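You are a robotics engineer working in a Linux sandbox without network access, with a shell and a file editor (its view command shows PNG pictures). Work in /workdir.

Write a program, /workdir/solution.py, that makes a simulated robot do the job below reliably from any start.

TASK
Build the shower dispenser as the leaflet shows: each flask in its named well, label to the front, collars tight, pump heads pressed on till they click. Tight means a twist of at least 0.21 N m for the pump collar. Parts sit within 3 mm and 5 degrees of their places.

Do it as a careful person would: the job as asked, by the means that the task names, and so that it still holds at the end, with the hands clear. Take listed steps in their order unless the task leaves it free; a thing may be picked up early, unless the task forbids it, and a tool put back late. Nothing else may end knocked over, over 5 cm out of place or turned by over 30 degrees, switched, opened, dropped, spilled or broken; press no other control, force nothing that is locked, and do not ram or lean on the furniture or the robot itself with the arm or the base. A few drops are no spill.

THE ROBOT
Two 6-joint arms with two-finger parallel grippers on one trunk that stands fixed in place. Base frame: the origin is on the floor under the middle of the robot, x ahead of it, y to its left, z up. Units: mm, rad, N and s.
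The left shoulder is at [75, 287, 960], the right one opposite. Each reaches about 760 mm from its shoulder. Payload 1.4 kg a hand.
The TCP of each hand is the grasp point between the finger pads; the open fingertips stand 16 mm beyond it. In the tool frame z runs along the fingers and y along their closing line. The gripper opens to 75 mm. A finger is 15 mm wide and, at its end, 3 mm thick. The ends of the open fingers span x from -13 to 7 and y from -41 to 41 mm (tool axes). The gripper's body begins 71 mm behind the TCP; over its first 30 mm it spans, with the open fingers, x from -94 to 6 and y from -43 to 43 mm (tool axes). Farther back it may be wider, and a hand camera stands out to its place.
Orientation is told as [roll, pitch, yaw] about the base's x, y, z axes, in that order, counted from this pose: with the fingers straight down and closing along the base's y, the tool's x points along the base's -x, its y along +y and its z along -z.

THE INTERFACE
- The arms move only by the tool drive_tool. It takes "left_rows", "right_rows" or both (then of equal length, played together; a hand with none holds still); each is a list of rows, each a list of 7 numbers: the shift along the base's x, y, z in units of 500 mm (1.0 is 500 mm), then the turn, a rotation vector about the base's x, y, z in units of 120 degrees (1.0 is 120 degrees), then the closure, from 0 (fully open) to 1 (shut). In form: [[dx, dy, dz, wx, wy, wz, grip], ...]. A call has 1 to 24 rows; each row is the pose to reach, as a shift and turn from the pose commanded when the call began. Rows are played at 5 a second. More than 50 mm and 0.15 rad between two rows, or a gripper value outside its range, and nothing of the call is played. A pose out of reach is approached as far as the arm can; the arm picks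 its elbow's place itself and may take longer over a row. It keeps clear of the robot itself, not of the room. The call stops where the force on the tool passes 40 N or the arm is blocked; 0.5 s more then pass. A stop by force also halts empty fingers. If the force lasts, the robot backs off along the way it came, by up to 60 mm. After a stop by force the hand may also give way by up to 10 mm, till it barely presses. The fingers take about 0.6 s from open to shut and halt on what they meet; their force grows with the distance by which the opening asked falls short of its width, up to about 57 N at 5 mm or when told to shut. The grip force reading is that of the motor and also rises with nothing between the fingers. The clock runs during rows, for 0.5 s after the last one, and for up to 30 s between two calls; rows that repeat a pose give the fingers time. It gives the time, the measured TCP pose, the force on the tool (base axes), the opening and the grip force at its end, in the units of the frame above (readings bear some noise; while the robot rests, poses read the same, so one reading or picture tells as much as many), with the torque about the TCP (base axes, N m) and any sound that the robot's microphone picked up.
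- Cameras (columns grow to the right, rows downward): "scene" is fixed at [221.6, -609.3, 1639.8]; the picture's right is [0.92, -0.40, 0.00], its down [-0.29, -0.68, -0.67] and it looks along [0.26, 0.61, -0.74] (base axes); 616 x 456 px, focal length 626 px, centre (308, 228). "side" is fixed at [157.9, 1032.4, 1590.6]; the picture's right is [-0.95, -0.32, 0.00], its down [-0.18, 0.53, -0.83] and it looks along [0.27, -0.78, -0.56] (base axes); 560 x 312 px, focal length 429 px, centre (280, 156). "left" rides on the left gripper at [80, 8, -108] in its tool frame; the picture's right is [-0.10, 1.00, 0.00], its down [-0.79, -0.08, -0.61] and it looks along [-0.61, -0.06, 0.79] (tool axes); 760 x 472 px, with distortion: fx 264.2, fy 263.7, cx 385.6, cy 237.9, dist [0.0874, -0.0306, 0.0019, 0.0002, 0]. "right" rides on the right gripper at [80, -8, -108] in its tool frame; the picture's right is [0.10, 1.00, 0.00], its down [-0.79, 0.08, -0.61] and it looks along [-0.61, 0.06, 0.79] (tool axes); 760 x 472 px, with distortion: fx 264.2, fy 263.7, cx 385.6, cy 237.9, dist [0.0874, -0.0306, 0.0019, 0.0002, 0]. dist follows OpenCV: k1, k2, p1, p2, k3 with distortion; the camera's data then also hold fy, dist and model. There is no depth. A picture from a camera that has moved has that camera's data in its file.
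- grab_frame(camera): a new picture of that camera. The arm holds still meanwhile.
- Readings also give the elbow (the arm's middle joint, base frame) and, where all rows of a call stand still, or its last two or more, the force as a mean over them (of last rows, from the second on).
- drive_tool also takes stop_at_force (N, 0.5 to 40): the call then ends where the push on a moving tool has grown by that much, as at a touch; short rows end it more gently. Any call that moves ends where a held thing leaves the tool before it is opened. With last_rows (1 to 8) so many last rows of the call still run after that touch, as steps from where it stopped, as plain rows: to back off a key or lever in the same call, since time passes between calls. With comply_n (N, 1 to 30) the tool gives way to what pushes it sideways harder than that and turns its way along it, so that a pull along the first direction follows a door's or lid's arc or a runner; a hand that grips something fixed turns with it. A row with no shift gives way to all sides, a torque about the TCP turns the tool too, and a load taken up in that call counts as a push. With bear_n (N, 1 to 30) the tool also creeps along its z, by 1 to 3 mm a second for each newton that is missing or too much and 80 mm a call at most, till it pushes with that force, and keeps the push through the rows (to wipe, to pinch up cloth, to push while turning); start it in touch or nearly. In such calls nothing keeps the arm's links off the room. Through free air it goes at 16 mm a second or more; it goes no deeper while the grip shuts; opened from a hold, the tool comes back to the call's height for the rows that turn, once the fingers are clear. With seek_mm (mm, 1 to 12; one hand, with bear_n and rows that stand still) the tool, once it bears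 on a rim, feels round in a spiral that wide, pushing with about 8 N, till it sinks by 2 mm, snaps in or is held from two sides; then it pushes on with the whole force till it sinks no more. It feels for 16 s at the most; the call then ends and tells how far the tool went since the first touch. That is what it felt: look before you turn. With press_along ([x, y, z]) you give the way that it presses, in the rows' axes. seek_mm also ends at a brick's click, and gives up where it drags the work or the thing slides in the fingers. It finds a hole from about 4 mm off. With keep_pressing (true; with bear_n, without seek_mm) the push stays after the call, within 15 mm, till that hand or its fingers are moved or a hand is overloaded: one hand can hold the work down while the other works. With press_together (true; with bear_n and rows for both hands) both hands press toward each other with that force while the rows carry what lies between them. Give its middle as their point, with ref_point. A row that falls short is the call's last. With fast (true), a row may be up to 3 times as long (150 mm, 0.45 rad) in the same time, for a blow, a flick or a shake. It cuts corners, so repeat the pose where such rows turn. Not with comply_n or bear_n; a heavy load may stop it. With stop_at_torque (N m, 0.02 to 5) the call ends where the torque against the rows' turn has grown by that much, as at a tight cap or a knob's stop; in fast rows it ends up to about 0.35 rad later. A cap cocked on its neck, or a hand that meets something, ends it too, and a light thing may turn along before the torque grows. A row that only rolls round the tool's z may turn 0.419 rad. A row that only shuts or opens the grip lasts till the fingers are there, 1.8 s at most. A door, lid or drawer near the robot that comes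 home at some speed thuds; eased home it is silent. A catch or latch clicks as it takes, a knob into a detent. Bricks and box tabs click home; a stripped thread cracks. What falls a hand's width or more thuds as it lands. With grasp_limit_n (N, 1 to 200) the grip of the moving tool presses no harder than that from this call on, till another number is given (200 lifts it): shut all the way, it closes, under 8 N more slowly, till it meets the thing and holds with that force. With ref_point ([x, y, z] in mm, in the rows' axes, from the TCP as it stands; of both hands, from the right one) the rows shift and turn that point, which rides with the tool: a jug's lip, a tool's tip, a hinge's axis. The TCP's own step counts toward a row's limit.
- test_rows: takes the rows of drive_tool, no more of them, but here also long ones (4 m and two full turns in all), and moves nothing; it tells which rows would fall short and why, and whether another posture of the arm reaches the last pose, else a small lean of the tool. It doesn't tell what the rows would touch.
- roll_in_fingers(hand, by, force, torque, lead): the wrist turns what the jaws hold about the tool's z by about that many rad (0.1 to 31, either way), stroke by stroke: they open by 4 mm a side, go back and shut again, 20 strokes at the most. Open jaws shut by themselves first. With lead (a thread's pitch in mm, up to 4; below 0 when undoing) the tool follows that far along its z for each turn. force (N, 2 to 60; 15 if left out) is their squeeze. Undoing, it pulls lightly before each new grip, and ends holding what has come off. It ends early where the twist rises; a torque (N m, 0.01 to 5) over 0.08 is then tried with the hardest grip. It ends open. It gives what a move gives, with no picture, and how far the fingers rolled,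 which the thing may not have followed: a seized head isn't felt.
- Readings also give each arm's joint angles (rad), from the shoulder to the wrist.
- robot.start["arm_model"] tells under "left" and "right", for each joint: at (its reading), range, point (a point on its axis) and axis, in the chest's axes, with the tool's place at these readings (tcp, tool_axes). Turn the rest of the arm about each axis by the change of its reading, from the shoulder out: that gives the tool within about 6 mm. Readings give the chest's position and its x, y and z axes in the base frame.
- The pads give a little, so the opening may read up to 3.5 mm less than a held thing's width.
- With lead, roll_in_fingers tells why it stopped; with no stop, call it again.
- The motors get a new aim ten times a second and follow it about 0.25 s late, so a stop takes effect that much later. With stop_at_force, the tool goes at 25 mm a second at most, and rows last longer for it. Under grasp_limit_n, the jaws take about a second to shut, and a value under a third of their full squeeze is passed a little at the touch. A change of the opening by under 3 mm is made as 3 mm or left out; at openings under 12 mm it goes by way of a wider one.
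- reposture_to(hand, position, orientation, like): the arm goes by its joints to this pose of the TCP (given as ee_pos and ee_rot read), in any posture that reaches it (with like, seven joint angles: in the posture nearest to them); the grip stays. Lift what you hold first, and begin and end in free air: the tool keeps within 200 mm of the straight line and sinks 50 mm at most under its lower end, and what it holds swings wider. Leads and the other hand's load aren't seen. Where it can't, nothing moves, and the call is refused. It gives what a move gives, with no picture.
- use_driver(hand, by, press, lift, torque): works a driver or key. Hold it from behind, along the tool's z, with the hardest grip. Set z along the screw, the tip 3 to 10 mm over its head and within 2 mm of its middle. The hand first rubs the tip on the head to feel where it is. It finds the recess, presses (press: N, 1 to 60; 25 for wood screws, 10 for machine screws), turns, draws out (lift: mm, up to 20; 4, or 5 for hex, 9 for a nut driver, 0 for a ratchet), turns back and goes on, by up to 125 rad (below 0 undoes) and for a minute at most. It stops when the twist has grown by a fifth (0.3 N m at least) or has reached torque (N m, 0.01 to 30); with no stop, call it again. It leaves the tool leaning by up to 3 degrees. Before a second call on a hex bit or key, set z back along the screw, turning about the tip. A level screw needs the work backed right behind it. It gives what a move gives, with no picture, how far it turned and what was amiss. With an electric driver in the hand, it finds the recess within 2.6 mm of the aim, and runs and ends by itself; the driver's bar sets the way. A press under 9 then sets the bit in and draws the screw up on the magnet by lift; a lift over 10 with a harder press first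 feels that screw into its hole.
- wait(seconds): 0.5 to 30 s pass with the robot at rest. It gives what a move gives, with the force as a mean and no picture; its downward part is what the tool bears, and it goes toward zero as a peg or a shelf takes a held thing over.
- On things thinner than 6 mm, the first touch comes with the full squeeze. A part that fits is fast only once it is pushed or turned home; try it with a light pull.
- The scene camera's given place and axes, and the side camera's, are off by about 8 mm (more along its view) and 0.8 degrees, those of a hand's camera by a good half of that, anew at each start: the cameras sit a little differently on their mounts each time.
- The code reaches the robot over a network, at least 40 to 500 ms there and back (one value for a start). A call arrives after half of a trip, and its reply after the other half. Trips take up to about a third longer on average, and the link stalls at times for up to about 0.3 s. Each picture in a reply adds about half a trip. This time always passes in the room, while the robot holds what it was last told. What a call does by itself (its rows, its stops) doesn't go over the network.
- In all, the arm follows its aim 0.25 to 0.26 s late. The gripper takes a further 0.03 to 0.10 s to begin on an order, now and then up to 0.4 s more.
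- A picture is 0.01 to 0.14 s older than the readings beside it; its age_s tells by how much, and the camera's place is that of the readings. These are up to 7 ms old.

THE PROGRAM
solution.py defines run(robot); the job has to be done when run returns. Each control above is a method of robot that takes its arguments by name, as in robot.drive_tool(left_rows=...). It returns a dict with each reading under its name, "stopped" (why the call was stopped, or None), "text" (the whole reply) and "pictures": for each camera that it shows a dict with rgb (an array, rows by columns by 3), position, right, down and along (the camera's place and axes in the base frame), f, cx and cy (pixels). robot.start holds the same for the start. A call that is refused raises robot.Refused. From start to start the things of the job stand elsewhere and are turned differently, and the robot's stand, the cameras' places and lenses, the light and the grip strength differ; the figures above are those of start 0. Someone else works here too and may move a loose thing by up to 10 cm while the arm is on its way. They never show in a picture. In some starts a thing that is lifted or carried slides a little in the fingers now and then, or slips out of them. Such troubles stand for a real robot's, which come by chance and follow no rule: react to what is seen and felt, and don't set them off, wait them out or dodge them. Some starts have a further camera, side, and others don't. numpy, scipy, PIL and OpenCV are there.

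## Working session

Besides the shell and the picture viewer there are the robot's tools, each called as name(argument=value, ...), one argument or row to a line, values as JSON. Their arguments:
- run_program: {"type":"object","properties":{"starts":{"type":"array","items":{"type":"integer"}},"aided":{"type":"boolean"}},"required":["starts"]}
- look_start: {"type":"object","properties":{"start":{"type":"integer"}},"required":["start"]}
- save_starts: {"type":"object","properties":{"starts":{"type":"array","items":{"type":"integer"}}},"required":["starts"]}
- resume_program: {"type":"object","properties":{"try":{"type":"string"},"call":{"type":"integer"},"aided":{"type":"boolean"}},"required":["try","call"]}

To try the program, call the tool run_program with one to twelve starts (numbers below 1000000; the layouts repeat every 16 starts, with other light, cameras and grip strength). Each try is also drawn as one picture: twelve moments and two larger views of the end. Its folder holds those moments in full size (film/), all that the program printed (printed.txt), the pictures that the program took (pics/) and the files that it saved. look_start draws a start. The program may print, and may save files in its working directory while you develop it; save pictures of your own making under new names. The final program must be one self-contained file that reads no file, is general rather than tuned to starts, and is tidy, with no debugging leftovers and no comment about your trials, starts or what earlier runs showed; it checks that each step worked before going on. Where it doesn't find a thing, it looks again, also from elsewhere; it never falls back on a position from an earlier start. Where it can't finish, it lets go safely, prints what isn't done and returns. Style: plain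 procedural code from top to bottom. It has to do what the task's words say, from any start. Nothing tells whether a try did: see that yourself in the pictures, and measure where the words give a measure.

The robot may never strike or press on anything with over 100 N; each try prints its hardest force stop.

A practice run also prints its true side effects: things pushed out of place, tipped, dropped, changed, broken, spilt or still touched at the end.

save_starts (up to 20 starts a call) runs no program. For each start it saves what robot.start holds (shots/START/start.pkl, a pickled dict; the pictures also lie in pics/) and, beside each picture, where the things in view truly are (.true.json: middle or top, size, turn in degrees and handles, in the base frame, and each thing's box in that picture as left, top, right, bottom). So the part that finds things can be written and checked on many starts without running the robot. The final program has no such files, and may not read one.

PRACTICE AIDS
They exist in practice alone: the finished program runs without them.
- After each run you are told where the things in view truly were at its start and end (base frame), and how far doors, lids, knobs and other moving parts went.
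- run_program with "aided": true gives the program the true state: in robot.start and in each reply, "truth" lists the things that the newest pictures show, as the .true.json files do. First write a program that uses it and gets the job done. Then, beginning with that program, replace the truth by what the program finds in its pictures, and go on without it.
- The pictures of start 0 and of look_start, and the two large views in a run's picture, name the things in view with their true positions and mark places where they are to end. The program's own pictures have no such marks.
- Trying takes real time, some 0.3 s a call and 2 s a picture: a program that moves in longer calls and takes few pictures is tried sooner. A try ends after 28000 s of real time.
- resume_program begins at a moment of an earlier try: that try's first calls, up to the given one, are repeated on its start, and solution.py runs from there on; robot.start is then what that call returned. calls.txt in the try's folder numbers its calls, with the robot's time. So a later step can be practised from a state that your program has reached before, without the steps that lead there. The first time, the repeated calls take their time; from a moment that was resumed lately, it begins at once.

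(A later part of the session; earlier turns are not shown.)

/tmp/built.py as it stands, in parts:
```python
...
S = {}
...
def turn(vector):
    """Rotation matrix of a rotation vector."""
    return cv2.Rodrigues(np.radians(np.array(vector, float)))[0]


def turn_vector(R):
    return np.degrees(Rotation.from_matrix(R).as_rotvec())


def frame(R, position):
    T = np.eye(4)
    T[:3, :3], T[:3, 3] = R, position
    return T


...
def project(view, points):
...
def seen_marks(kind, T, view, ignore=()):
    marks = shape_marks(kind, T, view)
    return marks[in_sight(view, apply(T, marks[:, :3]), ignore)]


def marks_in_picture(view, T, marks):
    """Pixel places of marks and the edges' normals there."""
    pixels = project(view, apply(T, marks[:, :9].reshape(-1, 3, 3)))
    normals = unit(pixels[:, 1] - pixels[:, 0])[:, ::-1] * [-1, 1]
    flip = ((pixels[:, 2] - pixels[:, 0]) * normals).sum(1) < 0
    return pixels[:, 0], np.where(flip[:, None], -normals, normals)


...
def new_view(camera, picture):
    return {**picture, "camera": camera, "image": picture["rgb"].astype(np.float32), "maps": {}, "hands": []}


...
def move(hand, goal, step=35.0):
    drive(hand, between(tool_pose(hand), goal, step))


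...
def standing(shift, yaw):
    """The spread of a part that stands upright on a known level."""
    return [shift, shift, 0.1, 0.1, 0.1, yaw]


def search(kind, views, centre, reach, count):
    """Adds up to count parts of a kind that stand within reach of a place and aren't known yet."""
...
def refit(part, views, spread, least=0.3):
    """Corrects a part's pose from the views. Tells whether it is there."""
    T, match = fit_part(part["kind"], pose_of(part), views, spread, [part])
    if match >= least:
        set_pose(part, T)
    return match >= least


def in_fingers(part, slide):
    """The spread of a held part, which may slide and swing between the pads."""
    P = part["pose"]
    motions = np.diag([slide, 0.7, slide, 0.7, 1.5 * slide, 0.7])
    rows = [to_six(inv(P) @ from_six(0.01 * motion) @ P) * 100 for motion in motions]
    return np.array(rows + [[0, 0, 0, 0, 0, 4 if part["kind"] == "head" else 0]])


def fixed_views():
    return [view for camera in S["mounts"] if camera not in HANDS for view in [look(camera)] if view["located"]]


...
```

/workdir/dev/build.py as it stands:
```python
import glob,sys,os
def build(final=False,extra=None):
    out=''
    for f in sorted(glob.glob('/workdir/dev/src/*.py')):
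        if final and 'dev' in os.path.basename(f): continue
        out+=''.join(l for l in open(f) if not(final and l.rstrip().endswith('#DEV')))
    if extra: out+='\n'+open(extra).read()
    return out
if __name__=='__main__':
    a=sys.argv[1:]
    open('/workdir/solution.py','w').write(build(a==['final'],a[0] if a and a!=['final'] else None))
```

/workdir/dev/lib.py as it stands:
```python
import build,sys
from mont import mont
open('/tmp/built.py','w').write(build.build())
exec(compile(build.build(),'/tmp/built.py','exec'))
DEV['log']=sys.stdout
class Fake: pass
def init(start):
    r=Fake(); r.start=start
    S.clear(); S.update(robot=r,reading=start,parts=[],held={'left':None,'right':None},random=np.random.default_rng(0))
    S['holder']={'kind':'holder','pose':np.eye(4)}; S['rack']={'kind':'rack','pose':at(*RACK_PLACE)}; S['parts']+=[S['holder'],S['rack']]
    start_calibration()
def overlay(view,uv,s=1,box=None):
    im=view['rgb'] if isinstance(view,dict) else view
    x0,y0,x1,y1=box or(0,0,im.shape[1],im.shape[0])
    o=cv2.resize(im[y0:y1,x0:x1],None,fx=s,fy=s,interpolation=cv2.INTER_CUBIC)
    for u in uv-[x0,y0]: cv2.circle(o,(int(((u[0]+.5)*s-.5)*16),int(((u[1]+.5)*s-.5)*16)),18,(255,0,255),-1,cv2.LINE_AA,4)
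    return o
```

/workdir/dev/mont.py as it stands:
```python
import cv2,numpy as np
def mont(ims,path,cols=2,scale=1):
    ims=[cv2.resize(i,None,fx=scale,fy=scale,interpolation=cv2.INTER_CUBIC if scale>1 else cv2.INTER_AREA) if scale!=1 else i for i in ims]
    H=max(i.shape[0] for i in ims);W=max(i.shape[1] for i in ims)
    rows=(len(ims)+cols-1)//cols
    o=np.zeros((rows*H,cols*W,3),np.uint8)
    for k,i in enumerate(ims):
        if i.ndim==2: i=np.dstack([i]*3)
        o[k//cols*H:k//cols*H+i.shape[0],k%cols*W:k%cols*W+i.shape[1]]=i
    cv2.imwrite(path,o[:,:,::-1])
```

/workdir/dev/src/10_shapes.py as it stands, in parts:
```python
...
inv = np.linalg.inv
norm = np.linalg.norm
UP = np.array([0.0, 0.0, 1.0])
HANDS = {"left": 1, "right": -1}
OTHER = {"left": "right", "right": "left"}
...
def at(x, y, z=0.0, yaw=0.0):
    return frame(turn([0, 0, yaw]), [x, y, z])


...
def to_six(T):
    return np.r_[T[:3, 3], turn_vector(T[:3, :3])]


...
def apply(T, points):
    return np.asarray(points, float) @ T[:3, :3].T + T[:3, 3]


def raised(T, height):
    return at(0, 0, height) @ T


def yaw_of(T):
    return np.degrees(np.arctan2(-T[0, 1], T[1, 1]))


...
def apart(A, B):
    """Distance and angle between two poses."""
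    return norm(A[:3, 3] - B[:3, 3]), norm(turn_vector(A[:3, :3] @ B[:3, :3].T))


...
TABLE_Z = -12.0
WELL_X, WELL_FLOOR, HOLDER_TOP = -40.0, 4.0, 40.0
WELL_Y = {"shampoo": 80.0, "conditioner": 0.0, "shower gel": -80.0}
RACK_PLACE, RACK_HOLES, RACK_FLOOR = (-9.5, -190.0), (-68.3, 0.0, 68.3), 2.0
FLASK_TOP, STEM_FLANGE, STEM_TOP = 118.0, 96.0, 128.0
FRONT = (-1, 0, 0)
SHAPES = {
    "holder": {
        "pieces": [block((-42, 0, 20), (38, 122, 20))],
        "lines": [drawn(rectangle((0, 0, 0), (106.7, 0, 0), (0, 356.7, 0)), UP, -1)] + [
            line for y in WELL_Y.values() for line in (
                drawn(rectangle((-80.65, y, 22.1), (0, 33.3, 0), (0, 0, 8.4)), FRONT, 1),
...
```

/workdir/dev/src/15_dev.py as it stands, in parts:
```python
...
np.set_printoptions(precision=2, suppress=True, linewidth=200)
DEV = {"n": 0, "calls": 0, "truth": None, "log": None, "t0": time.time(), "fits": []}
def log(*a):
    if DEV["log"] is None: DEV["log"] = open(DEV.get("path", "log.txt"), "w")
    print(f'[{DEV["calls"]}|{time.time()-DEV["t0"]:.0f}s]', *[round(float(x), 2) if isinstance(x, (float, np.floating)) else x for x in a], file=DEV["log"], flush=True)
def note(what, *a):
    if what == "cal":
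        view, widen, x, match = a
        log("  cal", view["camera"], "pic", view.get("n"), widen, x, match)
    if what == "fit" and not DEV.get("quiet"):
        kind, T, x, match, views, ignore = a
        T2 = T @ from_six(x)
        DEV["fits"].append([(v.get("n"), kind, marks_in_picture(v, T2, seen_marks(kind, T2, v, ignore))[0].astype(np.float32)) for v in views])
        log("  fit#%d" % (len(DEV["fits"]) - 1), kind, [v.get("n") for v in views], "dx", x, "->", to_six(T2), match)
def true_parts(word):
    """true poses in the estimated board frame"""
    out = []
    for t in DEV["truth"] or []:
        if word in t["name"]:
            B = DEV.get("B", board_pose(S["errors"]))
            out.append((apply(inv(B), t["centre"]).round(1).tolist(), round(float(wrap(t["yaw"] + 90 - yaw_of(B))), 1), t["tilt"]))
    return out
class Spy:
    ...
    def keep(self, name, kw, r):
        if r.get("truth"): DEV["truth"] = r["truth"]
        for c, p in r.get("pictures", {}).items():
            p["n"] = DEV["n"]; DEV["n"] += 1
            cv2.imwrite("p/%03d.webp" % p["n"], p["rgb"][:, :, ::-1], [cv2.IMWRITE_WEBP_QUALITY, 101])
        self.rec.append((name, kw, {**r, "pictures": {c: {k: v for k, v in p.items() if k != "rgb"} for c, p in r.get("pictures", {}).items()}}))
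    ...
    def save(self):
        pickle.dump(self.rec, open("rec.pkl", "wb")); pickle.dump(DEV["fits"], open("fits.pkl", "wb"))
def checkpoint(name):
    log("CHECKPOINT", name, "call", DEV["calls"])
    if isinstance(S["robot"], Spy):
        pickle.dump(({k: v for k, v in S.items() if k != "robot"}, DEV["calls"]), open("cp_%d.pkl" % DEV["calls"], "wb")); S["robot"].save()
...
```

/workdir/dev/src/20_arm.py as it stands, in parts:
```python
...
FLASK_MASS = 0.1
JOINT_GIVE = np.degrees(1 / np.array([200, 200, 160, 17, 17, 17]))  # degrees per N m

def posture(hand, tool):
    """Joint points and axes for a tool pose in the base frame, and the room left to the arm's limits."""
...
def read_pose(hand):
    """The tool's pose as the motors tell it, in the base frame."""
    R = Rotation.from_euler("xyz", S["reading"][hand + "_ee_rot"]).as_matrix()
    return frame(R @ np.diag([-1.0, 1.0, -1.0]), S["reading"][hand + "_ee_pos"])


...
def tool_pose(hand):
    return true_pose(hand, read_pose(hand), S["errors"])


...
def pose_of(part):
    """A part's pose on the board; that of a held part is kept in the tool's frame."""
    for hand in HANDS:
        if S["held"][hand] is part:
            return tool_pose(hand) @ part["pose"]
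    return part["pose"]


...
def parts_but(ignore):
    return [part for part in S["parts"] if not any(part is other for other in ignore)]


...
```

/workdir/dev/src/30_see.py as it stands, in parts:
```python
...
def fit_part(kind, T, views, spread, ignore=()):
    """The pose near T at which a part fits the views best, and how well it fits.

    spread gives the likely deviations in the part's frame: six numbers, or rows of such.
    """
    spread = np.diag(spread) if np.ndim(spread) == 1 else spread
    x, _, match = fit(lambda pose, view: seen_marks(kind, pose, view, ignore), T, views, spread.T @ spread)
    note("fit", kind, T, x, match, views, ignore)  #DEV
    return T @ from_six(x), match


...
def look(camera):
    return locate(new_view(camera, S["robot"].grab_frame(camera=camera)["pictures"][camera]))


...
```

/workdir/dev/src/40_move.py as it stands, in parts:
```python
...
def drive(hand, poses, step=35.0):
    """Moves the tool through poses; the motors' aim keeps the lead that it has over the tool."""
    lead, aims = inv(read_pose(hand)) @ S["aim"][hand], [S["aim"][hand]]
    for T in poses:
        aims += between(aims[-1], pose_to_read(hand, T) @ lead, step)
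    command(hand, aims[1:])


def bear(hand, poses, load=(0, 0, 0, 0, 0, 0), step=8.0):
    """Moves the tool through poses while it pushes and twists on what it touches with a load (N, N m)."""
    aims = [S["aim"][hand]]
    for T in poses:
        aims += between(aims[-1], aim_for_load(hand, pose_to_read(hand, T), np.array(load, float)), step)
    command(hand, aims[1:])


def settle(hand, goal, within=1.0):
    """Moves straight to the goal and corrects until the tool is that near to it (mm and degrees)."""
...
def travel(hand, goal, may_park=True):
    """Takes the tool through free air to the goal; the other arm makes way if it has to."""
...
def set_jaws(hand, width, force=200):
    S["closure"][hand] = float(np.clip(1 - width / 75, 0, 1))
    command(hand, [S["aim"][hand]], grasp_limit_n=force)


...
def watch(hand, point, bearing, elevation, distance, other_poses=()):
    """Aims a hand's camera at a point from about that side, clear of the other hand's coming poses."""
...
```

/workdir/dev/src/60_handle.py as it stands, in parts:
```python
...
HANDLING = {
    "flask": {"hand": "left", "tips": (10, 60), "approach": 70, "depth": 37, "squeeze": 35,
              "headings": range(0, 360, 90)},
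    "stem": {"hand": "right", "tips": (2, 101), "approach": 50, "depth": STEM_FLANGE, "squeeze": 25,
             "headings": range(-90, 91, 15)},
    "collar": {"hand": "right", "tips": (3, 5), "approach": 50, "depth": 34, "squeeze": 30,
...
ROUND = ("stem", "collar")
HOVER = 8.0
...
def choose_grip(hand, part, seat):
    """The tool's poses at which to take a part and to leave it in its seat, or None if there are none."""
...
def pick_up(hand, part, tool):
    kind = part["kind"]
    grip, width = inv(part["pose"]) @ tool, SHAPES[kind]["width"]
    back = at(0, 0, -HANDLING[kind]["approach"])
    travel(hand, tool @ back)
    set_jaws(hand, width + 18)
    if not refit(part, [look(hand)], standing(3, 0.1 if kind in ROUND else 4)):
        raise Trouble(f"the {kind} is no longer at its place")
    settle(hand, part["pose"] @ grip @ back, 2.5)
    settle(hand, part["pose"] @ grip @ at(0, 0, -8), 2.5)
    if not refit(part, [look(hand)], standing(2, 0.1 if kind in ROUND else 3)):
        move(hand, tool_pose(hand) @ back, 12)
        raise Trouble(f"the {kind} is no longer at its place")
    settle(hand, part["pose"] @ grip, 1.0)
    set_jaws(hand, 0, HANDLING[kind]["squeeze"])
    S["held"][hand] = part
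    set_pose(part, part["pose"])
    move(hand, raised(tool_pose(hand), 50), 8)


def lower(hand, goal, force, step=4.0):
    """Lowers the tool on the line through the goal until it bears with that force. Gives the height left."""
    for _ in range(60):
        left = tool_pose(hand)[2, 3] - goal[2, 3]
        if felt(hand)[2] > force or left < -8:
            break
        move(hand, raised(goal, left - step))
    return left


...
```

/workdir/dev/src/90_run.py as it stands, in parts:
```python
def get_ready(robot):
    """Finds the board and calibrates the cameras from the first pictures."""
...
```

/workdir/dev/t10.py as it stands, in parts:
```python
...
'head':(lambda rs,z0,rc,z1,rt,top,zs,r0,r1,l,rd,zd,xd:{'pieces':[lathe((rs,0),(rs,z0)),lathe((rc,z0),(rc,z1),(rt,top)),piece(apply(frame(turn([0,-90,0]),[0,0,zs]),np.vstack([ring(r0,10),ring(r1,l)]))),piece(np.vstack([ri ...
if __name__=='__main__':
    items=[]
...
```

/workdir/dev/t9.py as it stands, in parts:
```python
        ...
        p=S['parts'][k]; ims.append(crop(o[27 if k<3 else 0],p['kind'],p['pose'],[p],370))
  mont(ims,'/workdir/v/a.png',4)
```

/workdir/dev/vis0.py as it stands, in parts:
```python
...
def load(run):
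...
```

```bash
cd /workdir/dev; for s in 0 3 6 9 12 15; do tail -1 ../runs/006_start$s/log.txt | cut -c1-12; stat -c %y ../runs/006_start$s/log.txt; done | paste - -; sed -n '/START/,$p' ../runs/006_start0/log.txt | ./lg; cat > t12.py <<'E'
from lib import *
import glob
for run in sorted(glob.glob('../runs/006_*')):
  rec=pickle.load(open(run+'/rec.pkl','rb'))
  d=rec[0][2]; init(d); h='right'
  cmd=read_pose(h); D=[]; T0=None
  for k,(name,kw,r) in enumerate(rec):
    if name!='drive_tool': continue
    S['reading']=r
    row=np.array(kw[h+'_rows'][-1]); cmd=frame(turn(row[3:6]*120)@cmd[:3,:3],cmd[:3,3]+row[:3]*500)
    if row[6]<1 or h+'_mean force' not in r: continue
    T=read_pose(h); pts,ax,_=posture(h,T)
    if T0 is None: T0=T
    J=np.vstack([np.cross(ax,T[:3,3]-pts).T/1000,ax.T])
    df=lambda A,B:np.linalg.solve(J,np.r_[(A[:3,3]-B[:3,3])/1000,np.radians(turn_vector(A[:3,:3]@B[:3,:3].T))])
    D.append(np.r_[df(T,cmd),J.T@np.r_[r[h+'_mean force'],r[h+'_ft_torque']],df(T0,T)])
  A=np.array(D)
  print(run[-7:],'kp',np.array([np.polyfit(A[:,j],A[:,6+j],1)[0] for j in range(6)]).round(1),'corr',np.array([np.corrcoef(A[:,j],A[:,6+j])[0,1] for j in range(6)]),'flex',np.degrees([np.polyfit(A[:,6+j],A[:,12+j],1)[0] for j in range(6)]))
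E
python3 t12.py | ./lg
```

```text
[25|131s]   	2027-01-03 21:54:37.904242389 +0000
[25|137s]   	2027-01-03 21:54:20.776526889 +0000
[24|133s]   	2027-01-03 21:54:40.140231349 +0000
[25|157s]   	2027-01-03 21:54:40.100599760 +0000
[24|154s]   	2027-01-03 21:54:35.330235306 +0000
[26|161s]   	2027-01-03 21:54:43.877023892 +0000
[9] START
[10] r 6 at [-99.7 -189.3 28.] az -0.3 ln 44.8 lag [16.7 9.1 16.3 -0.4] F [-0.9,0.5,8.6] Tz 0.01 w 30 57 
[11] r 6 at [-103.2 -191.4 23.5] az -0.1 ln 44.3 lag [33.1 16. 28.2 -0.9] F [-4.4,2.5,23.6] Tz -0.2 w 30 58 
[13] r 11 at [-96.8 -189.8 31.4] az -0.5 ln 44.9 lag [-8. -3.8 -8.6 0.4] F [-1.6,-2.3,-2.7] Tz 0.19 w 30 57 
[14] r 4 at [-96.3 -191.1 31.2] az -0.8 ln 44.6 lag [-14.5 -4.9 -13. 0.8] F [-5.7,-2.6,1.2] Tz 0.46 w 30 57 
[15] r 8 at [-99.9 -187.7 29.4] az 0 ln 44.8 lag [14.4 6.7 12.1 -0.5] F [8.8,3.7,-0.3] Tz -0.38 w 30 57 
[16] r 7 at [-98.1 -186.3 30.9] az 0.2 ln 44.9 lag [-4.2 -15.7 -5.9 -1.6] F [-1.2,-4.9,1.0] Tz 0.21 w 30 57 
[17] r 8 at [-97.9 -192.6 29.4] az -0.7 ln 44.7 lag [4.5 16.7 4.7 2.] F [-2.2,4.0,0.4] Tz 0.26 w 30 57 
[18] r 5 at [-97.7 -190.6 30.2] az -0.5 ln 44.9 lag [-0.8 0.9 -0.4 0.9] F [-2.2,-2.9,1.0] Tz 0.47 w 30 57 
[19] r 3 at [-97.7 -191.1 30.1] az -0.6 ln 45.0 lag [-1.5 2.1 -0.9 1.6] F [-0.6,1.9,3.2] Tz 0.14 w 30 57 
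[20] r 3 at [-98.5 -188.1 30.1] az 0 ln 45.0 lag [0.7 -1.3 0.7 -1.1] F [0.4,-0.1,1.2] Tz 0.08 w 30 57 
[21] r 3 at [-97.9 -188.6 30.6] az -0.3 ln 45.0 lag [-2.1 -3.3 -1.5 0.3] F [-2.6,-2.1,0.2] Tz 0.19 w 30 57 
[22] r 4 at [-97.9 -190.8 29.7] az -0.3 ln 44.9 lag [1.8 3.8 1.3 0.1] F [0,1.3,5.3] Tz -0.1 w 30 57 
[23] r 3 at [-97.8 -190.1 30.1] az -0.4 ln 44.9 lag [-0.1 -0.1 -0.1 0.1] F [-2.7,-1.1,3.1] Tz -0.01 w 30 57 
[24] r 1 at [-97.7 -189.9 29.9] az -0.3 ln 45.0 lag [0 0 -0.3 0.2] F [-1.0,0.7,0.4] Tz -0.02 w 49.8 0 
[25] r 4 at [-139.8 -189.9 73.2] az -0.7 ln 44.9 lag [0.2 -0.2 0.2 0.1] F [1.4,0.3,-1.3] Tz 0.06 w 49.8 0 
_start0 kp [287.6 457.9 292.7 15.5 16.7 7.2] corr [0.84 0.79 0.8 0.97 0.93 0.68] flex [0.12 0.07 0.16 -0.43 0.3 0.09]
start12 kp [297.9 548.7 224.5 12.7 14. 9.6] corr [0.77 0.78 0.75 0.96 0.95 0.93] flex [0.14 0.07 0.19 -0.62 0.37 0.56]
start15 kp [345.6 503.4 329.9 13.5 13.9 8.2] corr [0.87 0.84 0.91 0.96 0.97 0.94] flex [0.1 0.05 0.2 -0.49 0.38 0.4]
_start3 kp [259.4 473.9 236.8 12.4 10.7 6.8] corr [0.8 0.8 0.79 0.92 0.86 0.74] flex [0.12 0.06 0.17 -0.53 0.37 0.83]
_start6 kp [282.7 454.8 183.1 15.4 13.8 4.4] corr [0.72 0.77 0.63 0.95 0.96 0.64] flex [0.13 0.06 0.17 -0.51 0.26 0.91]
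_start9 kp [219.4 495.3 260.4 17.2 12.6 5.7] corr [0.75 0.79 0.89 0.98 0.93 0.74] flex [0.13 0.06 0.11 -0.27 0.46 0.44]
```

```bash
cd /workdir/dev; cat > /tmp/a.py <<'E'
import pickle
for s in (0,12):
  rec=pickle.load(open(f'/workdir/runs/006_start{s}/rec.pkl','rb'))
  for n,kw,r in rec[-16:-2]:
    if 'right_mean force' in r: print(r['right_wrist_force'],r['right_mean force'],r['right_ft_torque'],r['right_joint angles'])
print(rec[-4][2]['text'])
E
python3 /tmp/a.py | ./lg
```

```text
[-0.9,0.5,8.6] [0.28,0.23,8.92] [-0.08,0,0.01] [0.572,0.494,0,2.258,-0.375,2.004,0.391]
[-4.4,2.5,23.6] [-3.1,1.7,23.34] [-0.47,0.47,-0.2] [0.571,0.499,0,2.272,-0.384,1.998,0.389]
[-1.6,-2.3,-2.7] [-0.84,-1.7,-4.52] [0.33,-0.26,0.19] [0.569,0.489,0,2.246,-0.358,2.005,0.389]
[-5.7,-2.6,1.2] [-7.75,-3.48,0.69] [0.48,-0.09,0.46] [0.565,0.49,0,2.241,-0.351,2.005,0.389]
[8.8,3.7,-0.3] [8.22,3.89,0.87] [-0.64,0.57,-0.38] [0.576,0.49,0,2.257,-0.37,2.0,0.387]
[-1.2,-4.9,1.0] [-3.7,-7.73,0.49] [0.19,-0.24,0.21] [0.576,0.49,0,2.248,-0.365,1.998,0.387]
[-2.2,4.0,0.4] [-1.49,5.21,0.65] [0.06,-0.41,0.26] [0.565,0.49,0,2.251,-0.363,2.005,0.386]
[-2.2,-2.9,1.0] [-2.65,-3.41,0.07] [0.57,-0.51,0.47] [0.569,0.49,0,2.251,-0.367,2.005,0.387]
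[-0.6,1.9,3.2] [0.15,1.07,3.11] [-0.32,0.42,0.14] [0.569,0.49,0,2.253,-0.37,2.005,0.387]
[0.4,-0.1,1.2] [1.43,0.67,1.39] [-0.09,0.29,0.08] [0.574,0.49,0,2.253,-0.37,2.002,0.386]
[-2.6,-2.1,0.2] [-3.81,-2.39,-0.34] [0.18,-0.36,0.19] [0.571,0.49,0,2.251,-0.368,2.002,0.387]
[0,1.3,5.3] [0.12,2.07,5.35] [-0.16,0.42,-0.1] [0.569,0.49,0,2.253,-0.367,2.005,0.386]
[-2.7,-1.1,3.1] [-2.04,-0.96,2.19] [0,0,-0.01] [0.569,0.49,0,2.251,-0.368,2.005,0.387]
[-3.5,-2.6,13.6] [-3.56,-2.0,13.52] [0.17,-0.03,0.25] [0.469,0.513,0,2.255,-0.367,1.843,0.3]
[-5.8,-1.0,24.5] [-5.61,-1.8,25.18] [-0.01,0.33,0.11] [0.468,0.522,0,2.265,-0.377,1.845,0.295]
[-0.4,-2.2,-5.0] [-0.12,-2.1,-5.74] [0.48,-0.34,0.3] [0.469,0.506,0,2.246,-0.354,1.847,0.302]
[-4.4,-0.7,-1.1] [-4.84,-1.28,-1.72] [0.19,-0.28,0.17] [0.464,0.508,0,2.246,-0.356,1.847,0.3]
[4.6,2.8,4.9] [4.55,2.79,5.78] [-0.59,0.44,-0.22] [0.469,0.51,0,2.262,-0.379,1.841,0.297]
[-4.3,-9.8,1.8] [-4.72,-10.06,1.96] [0.78,-0.35,0.35] [0.473,0.51,0,2.241,-0.346,1.838,0.304]
[-1.5,5.8,4.1] [-1.48,5.87,4.7] [-0.34,0.14,0] [0.461,0.511,0,2.25,-0.36,1.848,0.295]
[-4.8,-3.1,3.0] [-4.34,-3.27,3.03] [0.47,-0.13,0.51] [0.466,0.51,0,2.243,-0.349,1.845,0.302]
[2.2,1.5,-0.6] [2.71,1.34,0.05] [-0.31,0.24,0.18] [0.464,0.51,0,2.244,-0.349,1.847,0.302]
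[-1.8,-1.4,0.9] [0.42,-0.22,1.78] [0.06,0.09,-0.15] [0.469,0.51,0,2.246,-0.354,1.841,0.297]
[-1.1,-0.8,1.0] [-0.84,-0.69,1.25] [-0.1,-0.06,0.05] [0.468,0.51,0,2.246,-0.354,1.841,0.3]
[0.4,1.0,0.7] [0.17,0.62,0.78] [0.09,0.22,0.04] [0.466,0.51,0,2.248,-0.356,1.845,0.297]
[0.1,0.1,1.0] [0.03,-0.95,1.23] [0.12,-0.06,0.1] [0.466,0.51,0,2.248,-0.354,1.843,0.298]
clock: 37.8
left_ee_pos: [266.4,60.8,981.0]
left_ee_rot: [0.002,-0.004,-0.004]
left_wrist_force: [-0.7,-0.4,-0.5]
left_mean force: [-0.15,0.07,-0.14]
left_ft_torque: [-0.01,-0.02,-0.04]
left_width: 75.1
left_grasp_force: 0.0
left_joint angles: [0.764,0.284,0,1.494,1.361,1.574,0.759]
left_elbow: [127.9,235.0,1212.8]
right_ee_pos: [454.7,-138.4,781.9]
right_ee_rot: [0.007,-0.78,0.059]
right_wrist_force: [0.4,1.0,0.7]
right_mean force: [0.17,0.62,0.78]
right_ft_torque: [0.09,0.22,0.04]
right_width: 30.0
right_grasp_force: 51.2
right_joint angles: [0.466,0.51,0,2.248,-0.356,1.845,0.297]
right_elbow: [193.0,-233.0,1190]
right joints allow a turn about the tool's z of: [1.745,-2.443]
chest position: [-0.1,0,960]
chest axes: [[1.0,0,0],[0,1.0,0],[0,0,1.0]]
```

```bash
cd /workdir/dev
python3 - <<'E'
p='src/20_arm.py'; s=open(p).read()
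s=s.replace("[200, 200, 160, 17, 17, 17]","[300, 500, 260, 14, 14, 12]")
open(p,'w').write(s)
p='src/10_shapes.py'; s=open(p).read()
s=s.replace("-40.0, 4.0, 40.0","-40.0, 8.0, 40.0").replace("118.0, 96.0, 128.0","118.0, 95.0, 128.0")
open(p,'w').write(s)
p='src/15_dev.py'; s=open(p).read()
a=s.index('        DEV["fits"].append('); b=s.index('        log("  fit#')
s=s[:a]+'''        for v in views: DEV["views"][v.get("n")] = {k: x for k, x in v.items() if k not in ("rgb", "image", "maps")}
        DEV["fits"].append(dict(kind=kind, T0=T, T=T2, views=[v.get("n") for v in views], spread=spread, others=[{"kind": p["kind"], "pose": pose_of(p)} for p in parts_but(ignore)], call=DEV["calls"], match=match, held=any(p is q for p in ignore for q in S["held"].values())))
'''+s[b:]
s=s.replace('"fits": []}','"fits": [], "views": {}}').replace('pickle.dump(DEV["fits"],','pickle.dump((DEV["fits"], DEV["views"]),').replace("kind, T, x, match, views, ignore = a","kind, T, x, match, views, ignore, spread = a")
s=s.replace('''"dx", x, "->", to_six(T2), match)''','''"dx", x.round(1), "->", np.r_[T2[:3, 3], np.degrees(T2[:2, 2]), yaw_of(T2)].round(1), match)''').replace("widen, x, match)","widen, x.round(1), match)")
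s=s.replace('''        if r.get("truth"): DEV["truth"] = r["truth"]
''','''        if r.get("truth"): DEV["truth"] = r["truth"]
        for t in r.get("truth") or []:
            if t["name"] == "dispenser kit board": DEV["B"] = at(*t["centre"][:2], 752, t["yaw"] + 90)
''')
open(p,'w').write(s)
p='src/30_see.py'; s=open(p).read()
s=s.replace("match, views, ignore)  #DEV","match, views, ignore, spread)  #DEV")
open(p,'w').write(s)
p='src/60_handle.py'; s=open(p).read()
s=s.replace("move(hand, tool_pose(hand) @ back, 12)","drive(hand, [tool_pose(hand) @ back], 12)").replace("move(hand, raised(tool_pose(hand), 50), 8)","bear(hand, [raised(tool_pose(hand), 50)])")
s=s.replace("    settle(hand, part[\"pose\"] @ grip @ back, 2.5)\n","    settle(hand, part[\"pose\"] @ grip @ back, 5)\n").replace("@ grip, 1.0)","@ grip, 1.3)")
a=s.index('def lower(')
s=s[:a]+'''def lower(hand, goal, heights):
    """Lowers the tool onto the goal in stages. Gives the height that is left where it comes to rest."""
    for height in heights:
        drive(hand, [raised(goal, height)], 6)
        if tool_pose(hand)[2, 3] > goal[2, 3] + height + 3.5:
            break
    return tool_pose(hand)[2, 3] - goal[2, 3]


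def let_go(hand):
    part = S["held"][hand]
    bear(hand, [tool_pose(hand)])
    part["pose"], S["held"][hand] = pose_of(part), None
    set_jaws(hand, SHAPES[part["kind"]]["width"] + 12)
    bear(hand, [tool_pose(hand) @ at(0, 0, -HANDLING[part["kind"]]["approach"])], step=12)
'''
open(p,'w').write(s)
E
cat > x1.py <<'E'
def fit_in(part, seat_of, target, stages):
    kind=part['kind']; hand=HANDLING[kind]['hand']; other=OTHER[hand]; up=HANDLING[kind]['depth']+HOVER
    for k in range(2):
        take,leave=choose_grip(hand,part,seat_of())
        try: pick_up(hand,part,take); break
        except Trouble as e:
            log('TROUBLE',e); S['parts']=parts_but([part]); watch(hand,part['pose'][:3,3]+[0,0,20],10,45,260)
            new=search(kind,[look(hand),*fixed_views()],part['pose'][:2,3],125,1)[0]; part['pose']=new['pose']; S['parts'][-1]=part
    def goal_of():
        seat=seat_of()
        if kind in ROUND: seat=seat@at(0,0,0,yaw_of(leave@part['pose'])-yaw_of(seat))
        return seat@inv(part['pose'])
    goal=goal_of()
    watch(other,seat_of()[:3,3]+UP*(up+(20 if kind in('flask','stem') else -10)),yaw_of(goal)+80*-HANDS[other],25,220,[goal,raised(goal,up),goal@at(0,0,-60)])
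    travel(hand,raised(goal,up+4))
    for k in range(3):
        views=[look(hand),look(other)]
        if target: refit(target,views,[1,1,.3,1,1,1])
        refit(part,views,in_fingers(part,3))
        goal=goal_of()
        if max(apart(tool_pose(hand),raised(goal,up+4)))<5: break
        settle(hand,raised(goal,up+4),2)
    settle(hand,raised(goal,up-3),1.5)
    log('left',lower(hand,goal,stages))
    bear(hand,[tool_pose(hand)],(0,0,-2,0,0,0))
    views=[look(hand),look(other)]
    refit(part,views,in_fingers(part,3)); log('TRUE',true_parts(kind))
    return hand,other
def survey():
        watch('left',np.array([-20,230,60.]),0,40,330)
        watch('right',np.array([-10,-250,30.]),10,45,300)
        vl,vr=look('left'),look('right'); fx=fixed_views()
        refit(S['rack'],[vr,*fx],[2,.1,.1,.1,.1,.1])
        stems=[{'kind':'stem','pose':S['rack']['pose']@at(x,0,RACK_FLOOR)} for x in RACK_HOLES]; S['parts']+=stems
        for p in stems: refit(p,[vr,*fx],standing(2,.1))
        flasks=search('flask',[vl,*fx],(-20,255),150,3)
        heads=search('head',[vr,*fx],(0,-300),150,3)
        collars=search('collar',[vr,*fx],(-10,-280),150,3)
        S['unit']={}
        for (name,y),st,co,he in zip(WELL_Y.items(),stems,*[sorted(l,key=lambda p:p['pose'][0,3]) for l in(collars,heads)]):
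            c,yaw,_=true_parts(name+' flask')[0]
            f=min(flasks,key=lambda p:norm(p['pose'][:2,3]-c[:2])); f['pose']=f['pose']@at(0,0,0,90*round((yaw-yaw_of(f['pose']))/90))
            S['unit'][name]={'flask':f,'stem':st,'collar':co,'head':he}
def run(robot):
    robot=Spy(robot); HANDLING['collar']['depth']=52
    try:
        get_ready(robot); survey(); name='conditioner'; u=S['unit'][name]
        hand,other=fit_in(u['flask'],lambda:at(WELL_X,WELL_Y[name],WELL_FLOOR),None,[22,0]); let_go(hand)
        refit(u['flask'],[look(hand),look(other)],[1,1,2,1,1,2])
        hand,other=fit_in(u['stem'],lambda:at(*apply(u['flask']['pose'],(0,0,FLASK_TOP)))@at(0,0,-STEM_FLANGE),u['flask'],[80,30,12,0]); let_go(hand)
        refit(u['stem'],[look(hand),look(other)],[1,1,2,1,1,2]); log('TRUE',true_parts('stem'),true_parts('holder'))
        checkpoint('stem')
        hand,other=fit_in(u['collar'],lambda:at(*apply(u['stem']['pose'],(0,0,105))[:2],108),u['stem'],[36,22,16,11,6,0]); let_go(hand)
        refit(u['collar'],[look(hand),look(other)],[1,1,4,2,2,.1]); log('TRUE',true_parts('collar'),true_parts('holder'))
        checkpoint('collar')
    finally: robot.save()
E
python3 build.py x1.py
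```

```text
(no output)
```

run_program(
  starts=[6,9,7],
  aided=true,
)

```text
start 6: the program ran to its end; ended at 114 s after 84 calls; force stops 0; side effects: none; picture: runs/007_start6/film.png
truly, at the start (base frame, mm): shampoo flask middle [504.0, 150.0, 811.0], turned -93.0 degrees; pump stem middle [472.0, -239.0, 818.0], turned -93.0 degrees; conditioner flask middle [602.0, 200.0, 811.0], turned -93.0 degrees; pump stem middle [539.0, -242.0, 818.0], turned -93.0 degrees; shower gel flask middle [510.0, 260.0, 811.0], turned -93.0 degrees; pump stem middle [607.0, -246.0, 818.0], turned -93.0 degrees; pump collar middle [468.0, -304.0, 763.0], turned -93.0 degrees; pump head middle [468.0, -369.0, 766.0], turned -93.0 degrees; pump collar middle [549.0, -305.0, 763.0], turned -28.0 degrees; pump head middle [533.0, -374.0, 766.0], turned 34.0 degrees; pump collar middle [603.0, -295.0, 763.0], turned 7.0 degrees; pump head middle [604.0, -376.0, 766.0], turned -93.0 degrees; dispenser holder middle [517.0, -51.0, 772.0], turned -93.0 degrees; dispenser kit board middle [559.0, -53.0, 766.0], turned -93.0 degrees
truly, at the end (base frame, mm): shampoo flask middle [504.0, 150.0, 811.0], turned -93.0 degrees; pump stem middle [472.0, -239.0, 818.0], turned -93.0 degrees; conditioner flask middle [520.0, -50.0, 819.0], turned -93.0 degrees; pump stem middle [520.0, -50.0, 847.0], turned -80.0 degrees; shower gel flask middle [510.0, 260.0, 811.0], turned -93.0 degrees; pump stem middle [607.0, -246.0, 818.0], turned -93.0 degrees; pump collar middle [468.0, -304.0, 763.0], turned -93.0 degrees; pump head middle [468.0, -369.0, 766.0], turned -93.0 degrees; pump collar middle [520.0, -50.0, 882.0], turned -41.0 degrees; pump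 head middle [533.0, -374.0, 766.0], turned 34.0 degrees; pump collar middle [603.0, -295.0, 763.0], turned 7.0 degrees; pump head middle [604.0, -376.0, 766.0], turned -93.0 degrees; dispenser holder middle [517.0, -51.0, 772.0], turned -93.0 degrees; dispenser kit board middle [559.0, -53.0, 766.0], turned -93.0 degrees; dispenser leaflet middle [905.0, 9.0, 873.0], turned -102.0 degrees

start 9: the program ran to its end; ended at 132 s after 81 calls; force stops 0; side effects: none; picture: runs/007_start9/film.png
truly, at the start (base frame, mm): shampoo flask middle [485.0, 227.0, 811.0], turned -90.0 degrees; pump stem middle [469.0, -163.0, 818.0], turned -90.0 degrees; conditioner flask middle [580.0, 282.0, 811.0], turned -90.0 degrees; pump stem middle [537.0, -163.0, 818.0], turned -90.0 degrees; shower gel flask middle [491.0, 322.0, 811.0], turned 131.0 degrees; pump stem middle [605.0, -164.0, 818.0], turned -90.0 degrees; pump collar middle [468.0, -228.0, 763.0], turned -90.0 degrees; pump head middle [465.0, -304.0, 766.0], turned 173.0 degrees; pump collar middle [536.0, -228.0, 763.0], turned -90.0 degrees; pump head middle [539.0, -293.0, 766.0], turned -90.0 degrees; pump collar middle [611.0, -244.0, 763.0], turned -119.0 degrees; pump head middle [607.0, -294.0, 766.0], turned -90.0 degrees; dispenser holder middle [506.0, 27.0, 772.0], turned -90.0 degrees; dispenser kit board middle [548.0, 27.0, 766.0], turned -90.0 degrees
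truly, at the end (base frame, mm): shampoo flask middle [485.0, 227.0, 811.0], turned -90.0 degrees; pump stem middle [469.0, -163.0, 818.0], turned -90.0 degrees; conditioner flask middle [508.0, 27.0, 819.0], turned -91.0 degrees; pump stem middle [508.0, 27.0, 847.0], turned -76.0 degrees; shower gel flask middle [491.0, 322.0, 811.0], turned 131.0 degrees; pump stem middle [605.0, -164.0, 818.0], turned -90.0 degrees; pump collar middle [468.0, -228.0, 763.0], turned -90.0 degrees; pump head middle [465.0, -304.0, 766.0], turned 173.0 degrees; pump collar middle [508.0, 27.0, 882.0], turned -71.0 degrees; pump head middle [539.0, -293.0, 766.0], turned -90.0 degrees; pump collar middle [611.0, -244.0, 763.0], turned -119.0 degrees; pump head middle [607.0, -294.0, 766.0], turned -90.0 degrees; dispenser holder middle [506.0, 27.0, 772.0], turned -90.0 degrees; dispenser kit board middle [548.0, 27.0, 766.0], turned -90.0 degrees; dispenser leaflet middle [847.0, 7.0, 873.0], turned -105.0 degrees

start 7: the program ran to its end; ended at 133 s after 83 calls; force stops 0; side effects: none; picture: runs/007_start7/film.png
truly, at the start (base frame, mm): shampoo flask middle [500.0, 154.0, 811.0], turned -94.0 degrees; pump stem middle [463.0, -234.0, 818.0], turned -94.0 degrees; conditioner flask middle [598.0, 203.0, 811.0], turned -94.0 degrees; pump stem middle [531.0, -238.0, 818.0], turned -94.0 degrees; shower gel flask middle [507.0, 264.0, 811.0], turned -94.0 degrees; pump stem middle [599.0, -242.0, 818.0], turned -94.0 degrees; pump collar middle [459.0, -299.0, 763.0], turned -94.0 degrees; pump head middle [461.0, -365.0, 766.0], turned 87.0 degrees; pump collar middle [527.0, -318.0, 763.0], turned -111.0 degrees; pump head middle [526.0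, -368.0, 766.0], turned -94.0 degrees; pump collar middle [595.0, -307.0, 763.0], turned -94.0 degrees; pump head middle [594.0, -372.0, 766.0], turned -94.0 degrees; dispenser holder middle [511.0, -47.0, 772.0], turned -94.0 degrees; dispenser kit board middle [552.0, -49.0, 766.0], turned -94.0 degrees
truly, at the end (base frame, mm): shampoo flask middle [500.0, 154.0, 811.0], turned -94.0 degrees; pump stem middle [463.0, -234.0, 818.0], turned -94.0 degrees; conditioner flask middle [513.0, -46.0, 819.0], turned -94.0 degrees; pump stem middle [513.0, -46.0, 847.0], turned -79.0 degrees; shower gel flask middle [507.0, 264.0, 811.0], turned -94.0 degrees; pump stem middle [599.0, -242.0, 818.0], turned -94.0 degrees; pump collar middle [459.0, -299.0, 763.0], turned -94.0 degrees; pump head middle [461.0, -365.0, 766.0], turned 87.0 degrees; pump collar middle [513.0, -46.0, 882.0], turned -171.0 degrees; pump head middle [526.0, -368.0, 766.0], turned -94.0 degrees; pump collar middle [595.0, -307.0, 763.0], turned -94.0 degrees; pump head middle [594.0, -372.0, 766.0], turned -94.0 degrees; dispenser holder middle [511.0, -47.0, 772.0], turned -94.0 degrees; dispenser kit board middle [552.0, -49.0, 766.0], turned -94.0 degrees; dispenser leaflet middle [852.0, -105.0, 873.0], turned -78.0 degrees
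```

```bash
cd /workdir/dev; sed -n '/CHECKPOINT stem/,$p' ../runs/007_start9/log.txt | ./lg | grep -v " cal "; for s in 6 7; do grep -E "CHECKP|TRUE|TROUB" ../runs/007_start$s/log.txt | tail -3 | ./lg; done
cat > show.py <<'E'
from lib import *
import glob
def load_run(run):
    run=glob.glob('/workdir/runs/'+run)[0]
    fits,views=pickle.load(open(run+'/fits.pkl','rb'))
    def view(n):
        rgb=cv2.imread(run+'/p/%03d.webp'%n)[:,:,::-1].copy()
        return {**new_view(views[n]['camera'],{'rgb':rgb}),**views[n]}
    return fits,view
def use(f): S.update(parts=f['others'],held={'left':None,'right':None},random=np.random.default_rng(0))
def crop(v,kind,T,size=370,draw=True,pad=12):
    uv=marks_in_picture(v,T,seen_marks(kind,T,v))[0]
    al=project(v,apply(T,np.vstack([p['points'] for p in SHAPES[kind]['pieces']])))
    al=np.clip(al,0,v['rgb'].shape[1::-1])
    c=(al.min(0)+al.max(0))/2; h=int((al.max(0)-al.min(0)).max()/2+pad)
    x0,y0=np.maximum((c-h).astype(int),0)
    o=overlay(v,uv if draw else uv[:0],size/(2*h),(x0,y0,x0+2*h,y0+2*h))
    return o[::-1,::-1].copy() if v['camera'] in HANDS else o
if __name__=='__main__':
    ims=[]; pad=int(os.environ.get('PAD',12))
    for a in sys.argv[1:]:
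        run,ks=a.split(':'); fits,view=load_run(run)
        for k in ks.split(','):
            f=fits[int(k)]; use(f)
            for n in f['views']:
                o=crop(view(n),f['kind'],f['T'],pad=pad); cv2.putText(o,'%s #%s p%d %.2f'%(run,k,n,f['match']),(3,14),0,.5,(0,255,255)); ims.append(o)
    mont(ims,'/workdir/v/a.png',min(4,len(ims)))
E
PAD=45 python3 show.py 007_start9:-3,-2 007_start6:-3,-1 007_start7:-3,-1
```

```text
[57] CHECKPOINT stem call 57
[57] grip right collar 32.16 [(15,40),(30,40)]
[58] r 15 at [-42.2 -265.1 63.2] az 14.9 ln 40.2 lag [0.7 -1.2 2.7 0.1] F [-0.6,0.8,1.1] Tz -0.02 w 24.8 0 
[59] r 1 at [-42.2 -265.4 62.5] az 14.9 ln 39.8 lag [0.7 -1.5 2. 0.1] F [0,-0.2,0.1] Tz 0.04 w 50.8 0 
[60] fit#15 collar [24] dx [0 0 0 0 0 0] -> [-9.7 -255.5 0.1 0 0 3.3] 0.38
[61] r 4 at [-17.9 -255.6 27.5] az 15.0 ln 39.8 lag [-0.9 0.2 1.2 0] F [-1.3,-1.1,-0.1] Tz 0 w 50.8 0 
[62] fit#16 collar [25] dx [-0.5 0.5 0 0 0 0] -> [-10.3 -255. 0.1 -0.1 0 3.3] 0.45
[63] r 1 at [-12. -255.2 21.2] az 15.1 ln 40.2 lag [-1.1 0.5 0.3 0.1] F [-1.9,-0.9,0.8] Tz -0.01 w 50.8 0 
[64] r 1 at [-10.8 -255.3 21.6] az 15.1 ln 40.3 lag [0.1 0.4 0.7 0.1] F [-0.7,0.1,1.2] Tz 0.01 w 33.1 30 
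[65] r 7 at [-11. -255.2 71.3] az 15.1 ln 40.2 lag [-0.2 0.1 -0.3 0.1] F [3.2,0.5,-1.4] Tz 0.02 w 33.1 30 
[65] watch left [-40.32 -1.45 158.] -50 15 300 0
[66] r 14 at [-41.5 -1.5 194.6] az 30.1 ln 40.2 lag [-1. 0.4 0.8 0.2] F [-3.4,-2.6,-0.6] Tz 0.04 w 33.1 30 
[68] fit#17 stem [26,27] dx [0.2 -0.2 0 0.4 0.1 0] -> [-40.6 -2.8 31.7 0.5 0.3 14.7] 0.34
[68] fit#18 collar [26,27] dx [0.9 0.1 -0.7 0 -0.6 0] -> [-40.6 1.4 172.6 -0.7 0.1 18.6] 0.55
[69] r 1 at [-40.2 -3.7 187.] az 29.8 ln 39.6 lag [-0.5 -0.2 0.6 0] F [2.7,1.2,0.8] Tz -0.01 w 33.1 30 
[70] r 4 at [-40.8 -3.9 166.5] az 29.9 ln 39.7 lag [-0.7 -1.1 1. -0.1] F [-0.5,0.4,0.1] Tz -0.01 w 33.1 30 
[71] r 3 at [-40.3 -2.4 152.9] az 29.9 ln 39.7 lag [-0.2 -0.5 1.7 -0.2] F [-2.9,-1.1,-0.4] Tz 0.03 w 33.1 29 
[72] r 2 at [-37.8 -0.5 149.1] az 30.3 ln 40.8 lag [2.7 2. 4.8 0.2] F [-0.2,0.8,1.5] Tz -0.03 w 32.8 29 
[73] r 2 at [-36.7 0.6 147.] az 29.9 ln 41.6 lag [6.8 5.6 10.6 0.1] F [-1.0,-1.0,7.0] Tz 0 w 32.8 29 
[73] left 16.82
[74] r 1 at [-36.5 0.8 148.5] az 29.9 ln 41.9 lag [4.1 3. 6. 0] F [0.2,-0.9,2.8] Tz 0.02 w 32.8 29 
[76] fit#19 collar [28,29] dx [-2.8 -0.5 0.3 -1.7 7.7 0] -> [-36.9 0.5 125.9 5. 2.5 18.2] 0.47
[76] TRUE [([-80,-255.0,11.0],0,0),([-35.0,1.0,136.0],18.0,6),([63.0,-271.0,11.0],-29.0,0)]
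[77] r 1 at [-35.2 0.4 148.2] az 30 ln 41.9 lag [0.9 -0.1 0.4 0.1] F [-3.2,-0.6,-1.1] Tz -0.02 w 32.8 30 
[78] r 1 at [-35.3 0.5 148.4] az 30 ln 42.0 lag [0.8 0 0.6 0.1] F [0.2,0.4,0.1] Tz 0.01 w 45.0 0 
[79] r 5 at [-63. -15.6 185.2] az 30.1 ln 42.2 lag [1.2 0.8 -0.3 0.1] F [1.2,1.5,0.9] Tz 0.01 w 45.0 0 
[81] fit#20 collar [30,31] dx [-3.4 1. -7. -0.7 -6.3 0] -> [-40.2 0 119.7 -1.1 1.1 18.3] 0.45
[81] TRUE [([-80,-255.0,11.0],0,0),([-40,0,130],19.0,0),([63.0,-271.0,11.0],-29.0,0)] [([-42.0,0,20],0,0)]
[81] CHECKPOINT collar call 81
[79] TRUE [([-77.7,-255.4,11.0],0,0),([-37.1,0.1,137.0],51.0,2),([56.6,-239.4,11.0],100,0)]
[84] TRUE [([-77.7,-255.4,11.0],0,0),([-39.1,1.0,130],52.0,0),([56.6,-239.4,11.0],100,0)] [([-42.0,-0.2,20],0,0)]
[84] CHECKPOINT collar call 84
[78] TRUE [([-75.3,-255.9,11.0],0,0),([-36.2,1.5,131.0],-76.0,2),([60.9,-254.4,11.0],0,0)]
[83] TRUE [([-75.3,-255.9,11.0],0,0),([-39.1,0.3,130],-77.0,0),([60.9,-254.4,11.0],0,0)] [([-41.0,-0.9,20],0,0)]
[83] CHECKPOINT collar call 83
```

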